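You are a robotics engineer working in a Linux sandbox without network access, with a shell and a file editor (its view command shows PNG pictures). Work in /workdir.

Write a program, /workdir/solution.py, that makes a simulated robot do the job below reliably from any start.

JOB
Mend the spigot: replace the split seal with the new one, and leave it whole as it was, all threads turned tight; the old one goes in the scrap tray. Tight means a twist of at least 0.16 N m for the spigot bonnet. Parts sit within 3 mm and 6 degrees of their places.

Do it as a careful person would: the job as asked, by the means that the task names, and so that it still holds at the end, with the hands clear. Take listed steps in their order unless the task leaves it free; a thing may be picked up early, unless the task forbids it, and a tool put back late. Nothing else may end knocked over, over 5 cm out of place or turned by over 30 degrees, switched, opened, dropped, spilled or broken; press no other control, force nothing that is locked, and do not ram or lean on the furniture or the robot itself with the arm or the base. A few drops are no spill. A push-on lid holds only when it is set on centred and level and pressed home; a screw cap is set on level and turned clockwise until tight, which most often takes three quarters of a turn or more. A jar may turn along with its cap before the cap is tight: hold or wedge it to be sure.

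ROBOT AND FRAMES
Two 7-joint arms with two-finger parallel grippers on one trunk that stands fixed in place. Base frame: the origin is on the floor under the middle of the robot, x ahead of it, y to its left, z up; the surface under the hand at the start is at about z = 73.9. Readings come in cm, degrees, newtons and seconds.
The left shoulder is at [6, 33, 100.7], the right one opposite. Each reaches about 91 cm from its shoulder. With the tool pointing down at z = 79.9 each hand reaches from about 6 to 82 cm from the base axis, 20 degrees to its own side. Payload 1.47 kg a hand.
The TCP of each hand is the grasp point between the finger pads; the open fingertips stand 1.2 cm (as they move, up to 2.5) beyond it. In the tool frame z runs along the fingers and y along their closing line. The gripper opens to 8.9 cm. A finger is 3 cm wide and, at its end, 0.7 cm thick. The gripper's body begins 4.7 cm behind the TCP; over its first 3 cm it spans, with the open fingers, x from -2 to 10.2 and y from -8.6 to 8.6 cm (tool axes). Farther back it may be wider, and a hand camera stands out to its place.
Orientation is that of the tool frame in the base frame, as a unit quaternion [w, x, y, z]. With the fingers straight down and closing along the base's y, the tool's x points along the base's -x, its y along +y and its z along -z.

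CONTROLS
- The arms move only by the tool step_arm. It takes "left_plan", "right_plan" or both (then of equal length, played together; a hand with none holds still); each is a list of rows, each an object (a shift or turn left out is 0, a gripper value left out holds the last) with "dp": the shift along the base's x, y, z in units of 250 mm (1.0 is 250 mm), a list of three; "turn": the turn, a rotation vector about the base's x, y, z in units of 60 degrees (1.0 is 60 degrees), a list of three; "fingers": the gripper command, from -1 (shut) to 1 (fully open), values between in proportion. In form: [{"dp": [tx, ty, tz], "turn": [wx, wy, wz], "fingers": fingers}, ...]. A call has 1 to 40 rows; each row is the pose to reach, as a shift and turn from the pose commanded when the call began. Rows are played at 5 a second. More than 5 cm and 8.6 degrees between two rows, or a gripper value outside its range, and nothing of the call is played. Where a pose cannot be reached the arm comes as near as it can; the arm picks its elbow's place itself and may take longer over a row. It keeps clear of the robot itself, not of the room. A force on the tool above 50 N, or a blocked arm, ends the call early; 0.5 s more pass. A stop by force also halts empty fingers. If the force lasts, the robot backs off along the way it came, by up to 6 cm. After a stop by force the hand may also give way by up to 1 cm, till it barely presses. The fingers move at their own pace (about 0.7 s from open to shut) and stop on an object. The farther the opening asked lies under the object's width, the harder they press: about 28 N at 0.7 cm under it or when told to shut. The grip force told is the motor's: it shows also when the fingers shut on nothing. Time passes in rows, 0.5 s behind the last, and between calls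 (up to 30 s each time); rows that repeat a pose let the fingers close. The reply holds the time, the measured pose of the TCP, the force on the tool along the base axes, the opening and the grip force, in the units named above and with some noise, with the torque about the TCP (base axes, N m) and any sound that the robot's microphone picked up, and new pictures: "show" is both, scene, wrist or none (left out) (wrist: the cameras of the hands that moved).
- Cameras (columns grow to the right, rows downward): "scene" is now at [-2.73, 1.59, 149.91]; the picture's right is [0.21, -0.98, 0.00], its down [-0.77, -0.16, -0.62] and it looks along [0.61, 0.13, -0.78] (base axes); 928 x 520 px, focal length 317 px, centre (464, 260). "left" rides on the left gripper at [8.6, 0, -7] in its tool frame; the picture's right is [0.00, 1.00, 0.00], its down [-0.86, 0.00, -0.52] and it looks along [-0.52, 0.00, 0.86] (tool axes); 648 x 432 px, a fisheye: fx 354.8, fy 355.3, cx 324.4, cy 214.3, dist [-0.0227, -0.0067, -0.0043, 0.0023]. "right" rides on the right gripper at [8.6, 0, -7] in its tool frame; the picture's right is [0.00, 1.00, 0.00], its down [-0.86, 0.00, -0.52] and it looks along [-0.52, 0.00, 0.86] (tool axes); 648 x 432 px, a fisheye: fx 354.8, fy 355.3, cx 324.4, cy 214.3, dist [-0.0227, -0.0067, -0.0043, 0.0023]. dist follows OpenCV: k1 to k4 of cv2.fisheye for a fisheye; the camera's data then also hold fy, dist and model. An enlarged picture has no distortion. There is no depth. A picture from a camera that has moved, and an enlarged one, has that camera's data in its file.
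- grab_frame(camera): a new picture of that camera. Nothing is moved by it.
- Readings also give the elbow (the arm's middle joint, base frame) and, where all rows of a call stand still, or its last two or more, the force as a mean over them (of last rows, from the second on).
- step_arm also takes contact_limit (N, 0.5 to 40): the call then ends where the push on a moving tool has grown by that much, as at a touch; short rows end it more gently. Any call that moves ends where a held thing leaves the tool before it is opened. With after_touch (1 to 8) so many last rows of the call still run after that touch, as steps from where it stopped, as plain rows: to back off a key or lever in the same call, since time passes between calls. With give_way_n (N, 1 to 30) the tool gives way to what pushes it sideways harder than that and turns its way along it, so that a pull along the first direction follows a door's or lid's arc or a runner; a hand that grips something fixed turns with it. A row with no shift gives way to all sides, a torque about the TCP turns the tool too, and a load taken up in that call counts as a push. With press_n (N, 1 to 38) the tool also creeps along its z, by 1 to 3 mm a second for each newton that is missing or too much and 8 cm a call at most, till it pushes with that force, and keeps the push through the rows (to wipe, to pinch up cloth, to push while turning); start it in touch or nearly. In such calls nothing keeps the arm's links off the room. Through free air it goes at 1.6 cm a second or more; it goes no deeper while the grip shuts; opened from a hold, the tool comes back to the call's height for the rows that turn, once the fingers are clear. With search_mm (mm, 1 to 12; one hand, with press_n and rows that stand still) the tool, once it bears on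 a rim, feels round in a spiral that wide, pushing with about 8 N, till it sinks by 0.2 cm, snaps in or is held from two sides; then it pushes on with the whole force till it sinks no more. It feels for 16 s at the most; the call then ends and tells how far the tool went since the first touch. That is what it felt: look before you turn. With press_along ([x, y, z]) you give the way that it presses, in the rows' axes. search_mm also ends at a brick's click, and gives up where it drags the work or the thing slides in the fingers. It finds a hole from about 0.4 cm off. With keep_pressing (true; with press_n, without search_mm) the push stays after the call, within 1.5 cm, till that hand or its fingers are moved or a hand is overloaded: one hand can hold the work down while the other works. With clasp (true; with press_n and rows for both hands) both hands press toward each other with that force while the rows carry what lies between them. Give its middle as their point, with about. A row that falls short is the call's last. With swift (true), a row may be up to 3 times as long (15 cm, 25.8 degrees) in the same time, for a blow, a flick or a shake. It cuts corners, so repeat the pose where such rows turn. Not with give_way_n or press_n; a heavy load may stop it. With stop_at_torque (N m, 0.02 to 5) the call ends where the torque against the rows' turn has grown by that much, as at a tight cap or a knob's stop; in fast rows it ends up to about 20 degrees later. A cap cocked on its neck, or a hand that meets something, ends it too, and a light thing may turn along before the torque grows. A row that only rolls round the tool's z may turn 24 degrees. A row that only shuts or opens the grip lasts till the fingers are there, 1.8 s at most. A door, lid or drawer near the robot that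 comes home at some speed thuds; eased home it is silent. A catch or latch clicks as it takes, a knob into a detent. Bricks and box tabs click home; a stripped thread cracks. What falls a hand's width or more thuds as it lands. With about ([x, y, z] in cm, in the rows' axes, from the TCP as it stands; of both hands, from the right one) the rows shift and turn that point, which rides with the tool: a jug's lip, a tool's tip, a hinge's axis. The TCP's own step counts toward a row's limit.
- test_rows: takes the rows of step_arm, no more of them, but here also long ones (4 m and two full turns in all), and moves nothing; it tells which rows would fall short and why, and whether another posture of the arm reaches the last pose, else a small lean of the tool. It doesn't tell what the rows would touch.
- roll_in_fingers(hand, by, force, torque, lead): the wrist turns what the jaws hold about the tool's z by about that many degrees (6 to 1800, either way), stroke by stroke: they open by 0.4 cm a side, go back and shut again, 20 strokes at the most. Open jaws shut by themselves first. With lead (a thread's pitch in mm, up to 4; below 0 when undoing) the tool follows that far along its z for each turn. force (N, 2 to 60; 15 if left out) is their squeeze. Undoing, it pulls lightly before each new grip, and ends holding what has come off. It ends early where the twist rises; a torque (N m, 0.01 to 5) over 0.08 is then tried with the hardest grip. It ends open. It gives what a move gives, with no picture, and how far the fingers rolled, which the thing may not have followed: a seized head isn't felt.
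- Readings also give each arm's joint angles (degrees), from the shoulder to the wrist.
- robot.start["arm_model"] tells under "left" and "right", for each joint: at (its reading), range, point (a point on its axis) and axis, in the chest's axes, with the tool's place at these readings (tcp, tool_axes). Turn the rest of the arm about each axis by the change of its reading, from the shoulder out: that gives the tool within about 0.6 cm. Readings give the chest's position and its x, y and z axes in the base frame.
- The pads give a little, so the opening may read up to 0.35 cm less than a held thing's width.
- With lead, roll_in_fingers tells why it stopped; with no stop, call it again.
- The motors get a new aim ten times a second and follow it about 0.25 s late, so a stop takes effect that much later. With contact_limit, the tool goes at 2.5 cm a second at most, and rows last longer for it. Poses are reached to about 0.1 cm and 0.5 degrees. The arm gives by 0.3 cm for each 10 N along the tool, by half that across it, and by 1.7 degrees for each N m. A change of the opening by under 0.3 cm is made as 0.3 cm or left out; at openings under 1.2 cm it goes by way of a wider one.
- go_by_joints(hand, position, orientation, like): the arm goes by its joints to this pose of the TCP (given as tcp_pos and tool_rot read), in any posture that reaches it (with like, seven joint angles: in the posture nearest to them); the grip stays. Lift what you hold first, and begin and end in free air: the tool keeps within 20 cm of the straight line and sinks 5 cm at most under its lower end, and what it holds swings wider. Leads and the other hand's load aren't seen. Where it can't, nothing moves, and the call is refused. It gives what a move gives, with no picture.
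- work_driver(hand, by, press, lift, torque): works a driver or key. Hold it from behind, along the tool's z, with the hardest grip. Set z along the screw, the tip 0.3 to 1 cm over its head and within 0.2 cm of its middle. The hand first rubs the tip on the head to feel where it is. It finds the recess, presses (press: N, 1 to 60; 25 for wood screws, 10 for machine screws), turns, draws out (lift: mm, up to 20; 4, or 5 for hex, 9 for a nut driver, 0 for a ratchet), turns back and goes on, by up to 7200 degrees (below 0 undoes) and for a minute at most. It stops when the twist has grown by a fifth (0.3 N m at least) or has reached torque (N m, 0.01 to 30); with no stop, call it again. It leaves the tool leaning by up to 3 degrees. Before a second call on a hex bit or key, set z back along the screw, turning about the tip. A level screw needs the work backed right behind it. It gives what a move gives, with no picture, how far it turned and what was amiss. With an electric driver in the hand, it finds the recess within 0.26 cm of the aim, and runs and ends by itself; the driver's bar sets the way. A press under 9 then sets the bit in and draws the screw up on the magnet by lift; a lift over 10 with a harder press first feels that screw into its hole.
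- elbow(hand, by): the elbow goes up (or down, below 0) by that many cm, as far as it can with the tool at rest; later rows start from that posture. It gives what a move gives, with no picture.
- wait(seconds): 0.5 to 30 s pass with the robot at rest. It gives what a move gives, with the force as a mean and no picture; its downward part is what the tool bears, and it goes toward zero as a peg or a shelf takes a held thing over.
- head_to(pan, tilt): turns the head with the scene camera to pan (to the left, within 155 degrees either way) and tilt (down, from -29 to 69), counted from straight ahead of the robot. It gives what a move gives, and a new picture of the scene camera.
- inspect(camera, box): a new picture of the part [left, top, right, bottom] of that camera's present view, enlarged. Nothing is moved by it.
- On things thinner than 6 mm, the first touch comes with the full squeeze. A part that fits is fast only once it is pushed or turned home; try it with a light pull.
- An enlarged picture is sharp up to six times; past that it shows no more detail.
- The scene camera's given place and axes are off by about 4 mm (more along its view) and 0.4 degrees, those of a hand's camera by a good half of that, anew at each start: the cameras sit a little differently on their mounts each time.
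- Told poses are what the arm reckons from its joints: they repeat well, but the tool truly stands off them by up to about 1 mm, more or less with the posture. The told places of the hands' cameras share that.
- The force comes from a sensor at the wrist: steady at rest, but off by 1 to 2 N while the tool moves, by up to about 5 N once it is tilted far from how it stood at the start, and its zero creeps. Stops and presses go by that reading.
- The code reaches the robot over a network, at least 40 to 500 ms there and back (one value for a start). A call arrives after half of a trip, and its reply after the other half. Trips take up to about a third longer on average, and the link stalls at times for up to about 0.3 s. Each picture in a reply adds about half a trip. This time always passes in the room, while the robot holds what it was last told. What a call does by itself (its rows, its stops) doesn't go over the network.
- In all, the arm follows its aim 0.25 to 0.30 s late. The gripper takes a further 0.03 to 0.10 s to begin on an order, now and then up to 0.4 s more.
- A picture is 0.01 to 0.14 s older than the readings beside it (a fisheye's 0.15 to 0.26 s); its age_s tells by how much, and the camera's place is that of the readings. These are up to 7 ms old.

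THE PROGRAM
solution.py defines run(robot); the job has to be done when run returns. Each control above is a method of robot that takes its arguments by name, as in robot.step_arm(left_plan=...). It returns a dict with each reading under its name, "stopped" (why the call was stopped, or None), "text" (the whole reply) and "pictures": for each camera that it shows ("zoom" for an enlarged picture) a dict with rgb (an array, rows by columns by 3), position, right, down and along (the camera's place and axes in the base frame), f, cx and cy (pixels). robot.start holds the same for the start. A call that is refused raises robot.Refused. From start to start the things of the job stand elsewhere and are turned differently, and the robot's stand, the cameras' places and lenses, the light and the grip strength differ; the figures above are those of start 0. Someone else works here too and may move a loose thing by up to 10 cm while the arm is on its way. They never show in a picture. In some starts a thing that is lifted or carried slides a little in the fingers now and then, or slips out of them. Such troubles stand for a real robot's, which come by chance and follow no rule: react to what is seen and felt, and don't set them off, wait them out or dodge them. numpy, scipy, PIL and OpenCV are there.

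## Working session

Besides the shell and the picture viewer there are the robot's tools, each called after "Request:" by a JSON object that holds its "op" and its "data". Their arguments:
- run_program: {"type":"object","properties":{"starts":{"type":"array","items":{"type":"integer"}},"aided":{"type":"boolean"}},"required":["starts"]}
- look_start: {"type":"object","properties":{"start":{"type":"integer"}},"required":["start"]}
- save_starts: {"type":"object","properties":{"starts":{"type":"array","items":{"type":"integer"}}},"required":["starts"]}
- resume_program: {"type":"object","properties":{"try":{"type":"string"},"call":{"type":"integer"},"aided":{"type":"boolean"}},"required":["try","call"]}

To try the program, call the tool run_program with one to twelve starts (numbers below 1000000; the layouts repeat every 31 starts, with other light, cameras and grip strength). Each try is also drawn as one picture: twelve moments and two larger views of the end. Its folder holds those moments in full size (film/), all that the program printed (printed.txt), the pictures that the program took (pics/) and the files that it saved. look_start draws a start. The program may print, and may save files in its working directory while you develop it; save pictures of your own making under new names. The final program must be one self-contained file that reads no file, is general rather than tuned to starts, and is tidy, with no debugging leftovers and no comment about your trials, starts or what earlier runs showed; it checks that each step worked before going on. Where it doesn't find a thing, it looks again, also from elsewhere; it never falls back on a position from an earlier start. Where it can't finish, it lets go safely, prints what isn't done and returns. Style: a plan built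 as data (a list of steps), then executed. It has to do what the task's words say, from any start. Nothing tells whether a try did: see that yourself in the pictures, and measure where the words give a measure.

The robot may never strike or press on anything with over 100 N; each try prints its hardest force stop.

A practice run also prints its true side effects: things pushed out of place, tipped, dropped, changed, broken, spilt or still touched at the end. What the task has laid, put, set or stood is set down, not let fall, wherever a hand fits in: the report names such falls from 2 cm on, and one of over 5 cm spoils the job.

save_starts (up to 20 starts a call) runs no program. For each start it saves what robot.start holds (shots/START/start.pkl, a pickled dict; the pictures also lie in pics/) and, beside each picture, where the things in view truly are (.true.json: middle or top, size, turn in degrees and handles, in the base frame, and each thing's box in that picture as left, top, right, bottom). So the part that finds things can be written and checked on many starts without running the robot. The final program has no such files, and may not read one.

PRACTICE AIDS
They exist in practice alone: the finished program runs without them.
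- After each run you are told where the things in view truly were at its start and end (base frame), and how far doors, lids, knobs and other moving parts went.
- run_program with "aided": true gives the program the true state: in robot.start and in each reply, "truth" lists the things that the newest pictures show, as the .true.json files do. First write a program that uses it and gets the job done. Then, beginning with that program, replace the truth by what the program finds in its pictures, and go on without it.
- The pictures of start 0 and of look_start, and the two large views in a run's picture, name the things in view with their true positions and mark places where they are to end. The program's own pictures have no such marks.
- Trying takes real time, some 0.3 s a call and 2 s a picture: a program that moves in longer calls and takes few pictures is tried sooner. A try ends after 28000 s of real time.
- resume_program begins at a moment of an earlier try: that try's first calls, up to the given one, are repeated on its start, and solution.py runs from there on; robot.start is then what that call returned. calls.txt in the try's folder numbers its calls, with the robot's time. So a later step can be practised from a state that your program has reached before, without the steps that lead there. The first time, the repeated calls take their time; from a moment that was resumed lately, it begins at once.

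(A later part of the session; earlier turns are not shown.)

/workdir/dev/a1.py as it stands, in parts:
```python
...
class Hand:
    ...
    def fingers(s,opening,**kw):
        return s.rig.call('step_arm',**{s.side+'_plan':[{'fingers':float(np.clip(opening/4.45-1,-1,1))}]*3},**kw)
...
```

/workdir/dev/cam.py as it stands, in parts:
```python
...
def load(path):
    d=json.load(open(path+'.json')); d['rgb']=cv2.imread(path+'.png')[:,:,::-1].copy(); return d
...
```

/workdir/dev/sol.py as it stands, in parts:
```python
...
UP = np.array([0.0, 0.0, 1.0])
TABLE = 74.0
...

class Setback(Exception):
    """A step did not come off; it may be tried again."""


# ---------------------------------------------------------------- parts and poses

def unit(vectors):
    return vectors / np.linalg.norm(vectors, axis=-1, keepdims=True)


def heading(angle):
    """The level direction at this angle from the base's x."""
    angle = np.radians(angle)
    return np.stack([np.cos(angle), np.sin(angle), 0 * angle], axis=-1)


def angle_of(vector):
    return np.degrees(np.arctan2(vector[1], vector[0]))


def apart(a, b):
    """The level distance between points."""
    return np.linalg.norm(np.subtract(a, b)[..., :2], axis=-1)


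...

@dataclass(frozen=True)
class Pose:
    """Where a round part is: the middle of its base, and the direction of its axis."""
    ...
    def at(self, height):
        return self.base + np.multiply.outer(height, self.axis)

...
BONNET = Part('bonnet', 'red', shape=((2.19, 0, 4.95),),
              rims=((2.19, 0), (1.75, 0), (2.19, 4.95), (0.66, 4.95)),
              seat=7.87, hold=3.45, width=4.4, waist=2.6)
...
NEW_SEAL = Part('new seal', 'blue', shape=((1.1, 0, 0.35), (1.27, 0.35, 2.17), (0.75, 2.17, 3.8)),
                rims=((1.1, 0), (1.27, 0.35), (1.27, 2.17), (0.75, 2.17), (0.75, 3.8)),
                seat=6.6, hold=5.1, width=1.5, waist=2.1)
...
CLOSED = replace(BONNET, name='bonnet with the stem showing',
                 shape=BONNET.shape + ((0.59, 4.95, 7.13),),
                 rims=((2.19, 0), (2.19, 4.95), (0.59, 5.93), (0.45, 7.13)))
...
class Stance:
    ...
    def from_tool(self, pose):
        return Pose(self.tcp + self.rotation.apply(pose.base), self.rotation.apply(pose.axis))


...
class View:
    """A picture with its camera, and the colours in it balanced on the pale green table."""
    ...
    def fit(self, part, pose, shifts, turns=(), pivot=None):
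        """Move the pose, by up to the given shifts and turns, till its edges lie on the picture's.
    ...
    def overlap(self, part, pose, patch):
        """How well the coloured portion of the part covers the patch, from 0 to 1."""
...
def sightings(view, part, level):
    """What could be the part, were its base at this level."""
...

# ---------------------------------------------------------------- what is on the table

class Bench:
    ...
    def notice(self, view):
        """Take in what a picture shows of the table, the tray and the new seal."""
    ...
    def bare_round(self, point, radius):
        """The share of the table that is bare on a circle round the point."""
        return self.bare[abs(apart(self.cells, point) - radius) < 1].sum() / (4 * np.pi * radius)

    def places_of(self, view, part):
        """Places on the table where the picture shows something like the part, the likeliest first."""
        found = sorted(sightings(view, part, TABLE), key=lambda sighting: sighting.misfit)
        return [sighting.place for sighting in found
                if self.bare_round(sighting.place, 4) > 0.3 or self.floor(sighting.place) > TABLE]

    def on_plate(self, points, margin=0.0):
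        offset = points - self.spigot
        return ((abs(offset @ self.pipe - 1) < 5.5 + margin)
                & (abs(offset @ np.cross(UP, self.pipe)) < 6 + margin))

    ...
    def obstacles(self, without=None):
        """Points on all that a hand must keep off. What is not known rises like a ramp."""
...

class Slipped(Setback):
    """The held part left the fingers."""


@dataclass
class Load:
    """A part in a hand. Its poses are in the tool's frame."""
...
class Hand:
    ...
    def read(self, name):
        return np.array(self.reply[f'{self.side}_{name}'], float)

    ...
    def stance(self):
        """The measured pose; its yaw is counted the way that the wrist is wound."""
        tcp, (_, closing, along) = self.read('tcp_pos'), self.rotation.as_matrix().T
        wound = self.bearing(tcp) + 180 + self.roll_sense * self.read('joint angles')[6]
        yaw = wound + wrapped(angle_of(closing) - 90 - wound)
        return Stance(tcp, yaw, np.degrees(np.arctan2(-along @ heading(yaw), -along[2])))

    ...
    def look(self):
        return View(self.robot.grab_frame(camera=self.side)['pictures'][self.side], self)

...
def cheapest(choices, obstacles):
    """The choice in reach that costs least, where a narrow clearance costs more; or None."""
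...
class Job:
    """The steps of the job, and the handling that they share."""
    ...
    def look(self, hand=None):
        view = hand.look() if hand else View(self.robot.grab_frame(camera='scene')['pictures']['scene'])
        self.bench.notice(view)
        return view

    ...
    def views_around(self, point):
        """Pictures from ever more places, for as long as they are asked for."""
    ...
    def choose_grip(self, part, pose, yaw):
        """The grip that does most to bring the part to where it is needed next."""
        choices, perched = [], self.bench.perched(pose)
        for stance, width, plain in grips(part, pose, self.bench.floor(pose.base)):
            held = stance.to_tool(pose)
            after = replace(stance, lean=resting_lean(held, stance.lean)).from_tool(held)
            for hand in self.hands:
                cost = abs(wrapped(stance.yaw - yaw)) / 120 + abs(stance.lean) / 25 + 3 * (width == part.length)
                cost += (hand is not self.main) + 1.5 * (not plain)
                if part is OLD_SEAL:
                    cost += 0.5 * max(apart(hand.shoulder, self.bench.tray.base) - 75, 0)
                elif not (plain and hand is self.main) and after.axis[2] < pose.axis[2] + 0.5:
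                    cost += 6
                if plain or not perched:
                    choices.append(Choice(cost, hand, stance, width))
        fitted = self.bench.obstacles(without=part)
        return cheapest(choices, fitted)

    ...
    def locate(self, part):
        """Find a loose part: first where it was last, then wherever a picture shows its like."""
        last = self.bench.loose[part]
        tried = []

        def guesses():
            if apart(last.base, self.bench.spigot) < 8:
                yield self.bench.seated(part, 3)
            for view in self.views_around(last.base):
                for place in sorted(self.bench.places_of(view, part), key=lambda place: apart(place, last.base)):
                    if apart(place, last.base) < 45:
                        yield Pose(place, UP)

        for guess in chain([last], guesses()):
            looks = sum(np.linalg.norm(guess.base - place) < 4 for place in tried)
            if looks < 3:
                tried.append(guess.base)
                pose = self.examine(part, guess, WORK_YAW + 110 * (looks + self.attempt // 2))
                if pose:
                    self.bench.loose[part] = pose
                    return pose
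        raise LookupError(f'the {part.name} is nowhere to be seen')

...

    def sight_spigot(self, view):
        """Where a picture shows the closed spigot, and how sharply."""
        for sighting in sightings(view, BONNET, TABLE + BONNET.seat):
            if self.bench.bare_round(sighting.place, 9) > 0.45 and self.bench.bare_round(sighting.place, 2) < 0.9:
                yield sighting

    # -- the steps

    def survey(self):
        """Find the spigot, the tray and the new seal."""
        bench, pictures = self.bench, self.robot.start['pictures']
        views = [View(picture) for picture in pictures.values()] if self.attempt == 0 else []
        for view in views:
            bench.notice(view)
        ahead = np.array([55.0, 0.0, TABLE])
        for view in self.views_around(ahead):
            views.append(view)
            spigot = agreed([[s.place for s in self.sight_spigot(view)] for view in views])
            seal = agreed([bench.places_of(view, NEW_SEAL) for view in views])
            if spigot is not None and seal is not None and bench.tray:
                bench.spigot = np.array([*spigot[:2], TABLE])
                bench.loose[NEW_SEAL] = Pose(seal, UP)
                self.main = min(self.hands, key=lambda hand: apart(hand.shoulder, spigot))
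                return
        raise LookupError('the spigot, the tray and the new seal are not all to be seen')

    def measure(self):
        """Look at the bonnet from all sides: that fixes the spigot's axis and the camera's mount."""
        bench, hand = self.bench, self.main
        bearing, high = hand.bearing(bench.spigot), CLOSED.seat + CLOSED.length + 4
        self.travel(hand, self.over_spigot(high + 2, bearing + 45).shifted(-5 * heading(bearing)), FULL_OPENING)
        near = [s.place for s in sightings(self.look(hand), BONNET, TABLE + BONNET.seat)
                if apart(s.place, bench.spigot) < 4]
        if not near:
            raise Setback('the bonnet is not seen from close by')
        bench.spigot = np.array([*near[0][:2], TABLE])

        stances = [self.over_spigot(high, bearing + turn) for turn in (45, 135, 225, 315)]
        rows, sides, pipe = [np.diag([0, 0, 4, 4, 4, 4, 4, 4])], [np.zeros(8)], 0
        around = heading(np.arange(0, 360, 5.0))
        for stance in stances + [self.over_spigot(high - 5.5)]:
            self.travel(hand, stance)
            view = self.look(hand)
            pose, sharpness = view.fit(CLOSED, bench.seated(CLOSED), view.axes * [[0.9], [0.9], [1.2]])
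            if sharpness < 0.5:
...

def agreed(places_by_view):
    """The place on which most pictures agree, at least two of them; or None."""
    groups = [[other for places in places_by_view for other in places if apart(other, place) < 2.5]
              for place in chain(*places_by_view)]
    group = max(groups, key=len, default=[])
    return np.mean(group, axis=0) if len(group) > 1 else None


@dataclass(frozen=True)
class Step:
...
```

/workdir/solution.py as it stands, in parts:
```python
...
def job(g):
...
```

```bash
cd /workdir && python - <<'E'
import re
p='dev/sol.py'; s=open(p).read()
def rep(a,b,n=1):
    global s
    assert s.count(a)>=1,a
    s=s.replace(a,b) if n==0 else s.replace(a,b,n)
rep('''class Setback(Exception):
    """A step did not come off; it may be tried again."""
''','''class Setback(Exception):
    """A step did not come off; it may be tried again."""


class Slipped(Setback):
    """The held part left the fingers."""


class Missing(Exception):
    """A thing is nowhere to be seen."""
''')
rep('''class Slipped(Setback):
    """The held part left the fingers."""


@dataclass
class Load:''','''@dataclass
class Load:''')
rep('LookupError','Missing',0)
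rep('''        fitted = self.bench.obstacles(without=part)
        return cheapest(choices, fitted)''','''        return cheapest(choices, self.bench.obstacles(without=part))''')
rep('''    def sight_spigot(self, view):
        """Where a picture shows the closed spigot, and how sharply."""
        for sighting in sightings(view, BONNET, TABLE + BONNET.seat):
            if self.bench.bare_round(sighting.place, 9) > 0.45 and self.bench.bare_round(sighting.place, 2) < 0.9:
                yield sighting

''','')
rep('''        bench, pictures = self.bench, self.robot.start['pictures']
        views = [View(picture) for picture in pictures.values()] if self.attempt == 0 else []
        for view in views:
            bench.notice(view)
        ahead = np.array([55.0, 0.0, TABLE])
        for view in self.views_around(ahead):
            views.append(view)
            spigot = agreed([[s.place for s in self.sight_spigot(view)] for view in views])
            seal = agreed([bench.places_of(view, NEW_SEAL) for view in views])
            if spigot is not None and seal is not None and bench.tray:
                bench.spigot = np.array([*spigot[:2], TABLE])
                bench.loose[NEW_SEAL] = Pose(seal, UP)
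                self.main = min(self.hands, key=lambda hand: apart(hand.shoulder, spigot))
                return
''','''        bench, views = self.bench, [View(picture) for picture in self.robot.start['pictures'].values()]
        for view in views:
            bench.notice(view)
        for view in self.views_around(55 * heading(0.0)):
            views.append(view)
            bonnet = find_upright(views, CLOSED, TABLE + CLOSED.seat)
            seal = find_upright(views, NEW_SEAL, TABLE)
            if bonnet and seal and bench.tray:
                bench.spigot = np.array([*bonnet.base[:2], TABLE])
                bench.loose[NEW_SEAL] = seal
                self.main = min(self.hands, key=lambda hand: apart(hand.shoulder, bench.spigot))
                return
''')
rep('''        near = [s.place for s in sightings(self.look(hand), BONNET, TABLE + BONNET.seat)
                if apart(s.place, bench.spigot) < 4]
        if not near:
            raise Setback('the bonnet is not seen from close by')
        bench.spigot = np.array([*near[0][:2], TABLE])
''','''        bonnet = find_upright([self.look(hand)], CLOSED, TABLE + CLOSED.seat)
        if bonnet is None:
            raise Setback('the bonnet is not seen from close by')
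        bench.spigot = np.array([*bonnet.base[:2], TABLE])
''')
rep('''def agreed(places_by_view):
    """The place on which most pictures agree, at least two of them; or None."""
    groups = [[other for places in places_by_view for other in places if apart(other, place) < 2.5]
              for place in chain(*places_by_view)]
    group = max(groups, key=len, default=[])
    return np.mean(group, axis=0) if len(group) > 1 else None


''','')
rep('''# ---------------------------------------------------------------- what is on the table
''','''def find_upright(views, part, level):
    """The pose of the part that stands at this level, from the picture that shows it best; or None."""
    best, least = None, 0.5
    for view in views:
        for sighting in sightings(view, part, level):
            pose, sharpness = view.fit(part, Pose(sighting.place, UP), np.eye(3)[:2])
            score = sharpness * view.overlap(part, pose, sighting.patch)
            if score > least:
                best, least = pose, score
    return best


# ---------------------------------------------------------------- what is on the table
''')
open(p,'w').write(s)
E
cat > dev/ts2.py <<'E'
import sys,time,pickle,json,glob; sys.path.insert(0,'dev')
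from sol import *
np.set_printoptions(precision=1,suppress=True,linewidth=200)
class R: pass
for s in range(31):
    r=R(); r.start=pickle.load(open(f'shots/{s}/start.pkl','rb')); T={}
    for f in glob.glob(f'shots/{s}/pics/*.true.json'):
        for t in json.load(open(f))['things']: T[t['name']]=np.array(t.get('centre',[0,0,0]))
    V=[View(p) for p in r.start['pictures'].values()]
    out=''
    for v in V:
        for x in sightings(v,NEW_SEAL,TABLE):
            p,sh=v.fit(NEW_SEAL,Pose(x.place,UP),1.0*np.eye(3)[:2])
            ov=v.overlap(NEW_SEAL,p,x.patch)
            out+=' %s%.2f'%('T' if apart(x.place,T['new seal'])<3.5 else 'F',sh*ov)
        out+=' |'
    a=find_upright(V,CLOSED,TABLE+CLOSED.seat); b=find_upright(V,NEW_SEAL,TABLE)
    print(s,out,a and (a.base-T['spigot bonnet'])[:2],b and (b.base-T['new seal'])[:2])
E
python dev/ts2.py
```

```text
0  T0.55 | T0.66 | T0.63 | [ 0.1 -0.2] [-0.1 -0.1]
1  T0.55 | T0.64 | T0.62 | [-1.2 -0.1] [-0.1 -0.5]
2  T0.61 | T0.61 | T0.65 | [-0.2  0.8] [-0.1 -0.2]
3  T0.59 | T0.66 | T0.56 | [-0.3 -0.4] [-0.2 -0.4]
4  T0.57 | T0.57 | T0.61 | [-0.1 -0.2] [-0.  -0.3]
5  T0.58 | F0.51 F0.30 T0.61 | T0.58 | [-0.   0.1] [0.  0.2]
6  T0.50 | T0.65 | F0.26 T0.65 | [-0.3  0.4] [-0.1 -0.5]
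7  T0.63 F0.29 | T0.63 | T0.59 | [-0.5 -0.3] [-0.6  0.9]
8  T0.63 F0.33 | F0.27 T0.60 | F0.31 T0.65 | [-0.7 -0.2] [-0.3  0.1]
9  T0.59 | T0.63 | T0.60 | [0.9 0.3] [-0.  -0.1]
10  T0.54 | T0.58 | T0.63 | [-0.  -0.2] [-0.1 -0.2]
11  T0.56 F0.14 | T0.64 | T0.61 | [0.7 0.4] [-0.4 -0.3]
12  T0.66 | T0.61 | T0.62 | [-0.2  0.1] [-0.  0.]
13  T0.57 | T0.61 | T0.64 | [-0.2 -0.1] [-0.1 -0.1]
14  T0.59 | T0.66 | T0.62 | [-0.2 -0.4] [-0.1 -0.3]
15  T0.59 | F0.39 T0.65 | | [-1.  -0.2] [-0.2  0.1]
16  T0.53 | T0.63 | T0.65 | [-0.3 -0.1] [-0.4 -0.2]
17  T0.59 F0.32 | T0.57 | T0.67 | [-0.3 -0.1] [-0.1 -0.2]
18  T0.46 | T0.65 | T0.44 | [ 0.1 -0.1] [0.  0.1]
19  T0.53 | T0.64 | T0.59 | [-0.1  0.8] [-0.3 -0.1]
20  T0.55 | T0.62 | T0.56 | [0.3 0.4] [ 0.  -0.2]
21  T0.59 | T0.63 | F0.47 F0.27 T0.64 | [ 0.1 -0. ] [ 0. -0.]
22  T0.58 | T0.64 | T0.56 | [-0.5  0.4] [-0.1 -0.2]
23  T0.64 | F0.26 T0.64 | F0.34 T0.66 | [ 0.1 -0.2] [-0.1 -0.3]
24  T0.60 | T0.62 | T0.59 | [-0.3 -0.2] [-0.3  0.1]
25  T0.59 | T0.64 | T0.62 | [ 0.4 -0.3] [-0.1  0. ]
26  T0.61 | F0.44 F0.28 T0.66 | T0.65 | [-1.1 -0.9] [ 0.5 -0.2]
27  T0.56 | T0.63 | T0.62 | [-1.5  0.7] [0. 0.]
28  T0.61 | T0.62 | T0.58 | [-0.2 -0.4] [-0.1 -0.2]
29  T0.60 | T0.65 | T0.64 | [0.1 0.5] [-0.2 -0. ]
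30  T0.52 | F0.33 T0.60 | T0.63 | [-0.1 -0.2] [ 0.  -0.2]
```

```bash
cd /workdir && cat > dev/harness.py <<'E'


# ======================= dev harness =======================
import pickle, time, traceback, functools
np.set_printoptions(precision=2, suppress=True, linewidth=220)
_LOG = open('log.txt', 'w')
_depth = [0]
def log(*a): print('  ' * _depth[0] + ' '.join(str(x) for x in a), file=_LOG, flush=True)
TRUE = {'bonnet': 'spigot bonnet', 'stem': 'spigot stem', 'new seal': 'new seal', 'split seal': 'split seal'}
class Logged:
    def __init__(s, robot):
        s._r = robot; s.start = robot.start; s.Refused = robot.Refused; s.n = 0; s.T = {}; s.pics = []; s.job = None; s.last = robot.start; s.note(robot.start)
    def note(s, r):
        for t in r.get('truth') or []: s.T[t['name']] = t
    def __getattr__(s, name):
        def call(**kw):
            try: r = getattr(s._r, name)(**kw)
            except s._r.Refused as e:
                log('REFUSED', name, e); raise
            s.n += 1; s.note(r)
            if 'left_tcp_pos' in r: s.last = r
            side = 'right' if 'right_plan' in kw or kw.get('hand') == 'right' or kw.get('camera') == 'right' else 'left'
            q = s.last; w, x, y, z = q[side + '_tool_rot']; M = Rotation.from_quat([x, y, z, w]).as_matrix()
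            yaw = angle_of(M[:, 1]) - 90; lean = np.degrees(np.arctan2(-M[:, 2] @ heading(yaw), -M[2, 2]))
            opts = {k: v for k, v in kw.items() if not k.endswith('plan') and k != 'hand'}
            extra = {k: (v[:110] if isinstance(v, str) else v) for k, v in r.items() if not k.startswith(('left', 'right', 'chest', 'head', 'clock', 'text', 'pictures', 'truth')) and v}
            if name == 'grab_frame': log('#%d look %s' % (s.n, kw['camera']))
            else: log('#%d %s %s t=%.0f p=%s y=%.0f l=%.0f F=%s T=%.2f o=%.2f j=%s' % (s.n, name[:4], side[0], q['clock'], q[side + '_tcp_pos'], yaw % 360, lean, q[side + '_force'], q[side + '_ft_torque'][2], q[side + '_opening'], [round(a) for a in q[side + '_joint angles']]), opts or '', extra or '')
            for c, p in (r.get('pictures') or {}).items():
                e = dict(p); e['rgb'] = cv2.imencode('.png', p['rgb'])[1]
                h = [h for h in s.job.hands if h.side == side][0]
                s.pics.append(dict(n=s.n, cam=c, pic=e, pos=np.array(q[side + '_tcp_pos']), quat=q[side + '_tool_rot'], opening=q[side + '_opening'], truth=r.get('truth'),
                                   held=h.load and h.load.part.name, tag=s.tag, mount=h.mount, spigot=s.job.bench.spigot))
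            return r
        return call
    tag = ''
def _show(v):
    if isinstance(v, Pose): return 'P(%s %s)' % (v.base, v.axis)
    if isinstance(v, Part): return v.name
    if isinstance(v, Hand): return v.side
    if isinstance(v, Stance): return 'S(%s y%.0f l%.0f)' % (v.tcp, v.yaw, v.lean)
    if isinstance(v, Choice): return 'C(%.1f %s %s w%.1f)' % (v.cost, v.hand.side, _show(v.stance), v.width)
    if isinstance(v, (tuple, list)): return '(' + ', '.join(_show(x) for x in v) + ')'
    if isinstance(v, (float, np.floating)): return '%.2f' % v
    if isinstance(v, View) or callable(v): return '.'
    return str(v)
_G = [None]
def _trace(cls, name, head=True):
    f = getattr(cls, name)
    @functools.wraps(f)
    def g(self, *a, **k):
        if head: log('>', name, *[_show(x) for x in a]); _depth[0] += 1; _G[0].tag = name
        t = time.process_time()
        try: r = f(self, *a, **k)
        except Exception as e:
            if head: _depth[0] -= 1
            if not getattr(e, 'logged', 0):
                log('!!', name, type(e).__name__, e); e.logged = 1
                if not isinstance(e, (Setback, Missing, _G[0].Refused)): log(traceback.format_exc()); print('BUG', traceback.format_exc()[-600:])
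            raise
        if head: _depth[0] -= 1
        if r is not None or not head:
            part = next((x for x in a if isinstance(x, Part)), None) or next((x.load.part for x in a if isinstance(x, Hand) and x.load), None)
            tr = part and _G[0].T.get(TRUE.get(part.name)); txt = ''
            pose = r if isinstance(r, Pose) else r[0] if isinstance(r, tuple) and isinstance(r[0], Pose) else None
            if tr and pose:
                if name == 'measure_load': pose = a[0].stance.from_tool(pose)
                txt = 'err %s tilt %s' % (pose.at(part.length / 2) - tr['centre'], tr['tilt'])
            log('=', name, '' if head else _show(part) if part else '', _show(r), txt, '(%.1fs)' % (time.process_time() - t) if not head else '')
        return r
    setattr(cls, name, g)
    return f, g
_swap = {}
for _n in HEAD:
    if hasattr(Job, _n): _f, _g = _trace(Job, _n); _swap[_f] = _g
for _c, _n in TAIL:
    if hasattr(_c, _n): _trace(_c, _n, False)
PLAN = [replace(s, action=_swap.get(s.action, s.action)) for s in PLAN]
_init = Job.__init__
def _init2(self, robot): _init(self, robot); _G[0].job = self
Job.__init__ = _init2
_run = run
def run(robot):
    _G[0] = g = Logged(robot)
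    if 'mischief' in globals(): mischief(g)
    try: _run(g)
    finally:
        b = g.job.bench
        log('END', g.n, 'calls; spigot', b.spigot, 'pipe', b.pipe, 'mount', g.job.main.mount, 'tray', b.tray and _show(b.tray))
        for k in TRUE.values():
            if k in g.T: log(k, g.T[k]['centre'], g.T[k]['tilt'])
        print('calls', g.n, 'time %.0f' % g.last['clock'], 'cpu %.0f' % time.process_time())
        pickle.dump(g.pics, open('pics.pkl', 'wb'))
E
cat > dev/mk.sh <<'E'
#!/bin/bash
# builds solution.py from sol.py + harness (+ optional mischief file)
cd /workdir
{ cat dev/sol.py; cat <<'X'

HEAD = ['survey','measure','unscrew','set_aside','draw_out','scrap','fit_seal','fit_stem','screw_on','prove_tight','stand_clear','locate','pick','close_on','set_down','fetch','pull_off','lower_on','push_home','gauge','after_slip','follow_slide','withdraw_','grip_fitted','back_off_thread']
TAIL = [(Job,'choose_grip'),(Job,'choose_spot'),(Job,'choose_tray_stance'),(Job,'measure_load'),(Bench,'recognise'),(Bench,'on_spigot')]
X
cat dev/harness.py; [ -n "$1" ] && cat "$1"; } > solution.py
python -c "import ast;ast.parse(open('solution.py').read())" && echo built
E
chmod +x dev/mk.sh
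python - <<'E'
p='/workdir/dev/sol.py'; s=open(p).read()
a=s.index('def find_upright'); b=s.index('# ---------------------------------------------------------------- what is on the table')
s=s[:a]+s[b:]
s=s.replace('''    def on_plate(self, points, margin=0.0):''','''    def find_upright(self, views, part, level):
        """The pose of the part that stands at this level, from the picture that shows it best; or None."""
        best, least = None, 0.5
        for view in views:
            for sighting in sightings(view, part, level):
                if self.bare_round(sighting.place, 9) > 0.3:
                    pose, sharpness = view.fit(part, Pose(sighting.place, UP), np.eye(3)[:2])
                    score = sharpness * view.overlap(part, pose, sighting.patch)
                    if score > least:
                        best, least = pose, score
        return best

    def on_plate(self, points, margin=0.0):''')
s=s.replace('= find_upright(','= bench.find_upright(')
open(p,'w').write(s)
E
dev/mk.sh
```

```text
built
```

Request:
{"op": "run_program", "data": {"starts": [5], "aided": true}}

```text
start 5: the program ran to its end; ended at 491 s after 198 calls; force stops 0; side effects: none; picture: runs/015_start5/film.png
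truly, at the start (base frame, cm): new seal middle [62.7, 10.6, 75.9], turned 141.0 degrees; spigot stem middle [60.0, 0.0, 85.9], turned -90.0 degrees; spigot bonnet middle [60.0, 0.0, 84.4], turned -90.0 degrees; scrap top [44.2, -1.4, 74.4], turned 10.0 degrees; scrap tray middle [44.2, -1.4, 75.1], turned 10.0 degrees
truly, at the end (base frame, cm): spigot stem middle [60.0, 0.0, 85.9], turned -90.0 degrees; spigot bonnet middle [60.0, 0.0, 84.4], turned 91.0 degrees; split seal middle [44.1, -0.9, 76.3], turned -75.0 degrees; scrap top [44.2, -1.4, 74.4], turned 10.0 degrees; dispenser knob middle [53.9, 53.9, 76.2], turned -90.0 degrees; portion wheel middle [42.2, 53.0, 76.1], turned -90.0 degrees; granola name card middle [60.5, 53.9, 76.1], turned -90.0 degrees; dispenser knob middle [53.9, 61.5, 76.2], turned -90.0 degrees; portion wheel middle [42.2, 61.5, 76.1], turned -90.0 degrees; wheel chute middle [68.5, 52.5, 77.3], turned -90.0 degrees; almonds name card middle [60.5, 61.5, 76.1], turned -90.0 degrees; drying rest middle [55.0, 61.5, 74.9], turned -90.0 degrees; dispenser knob middle [53.9, 69.1, 76.2], turned -90.0 degrees; wheel chute middle [68.5, 61.5, 77.3], turned -90.0 degrees
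The spigot is mended.
calls 198 time 490 cpu 6
```

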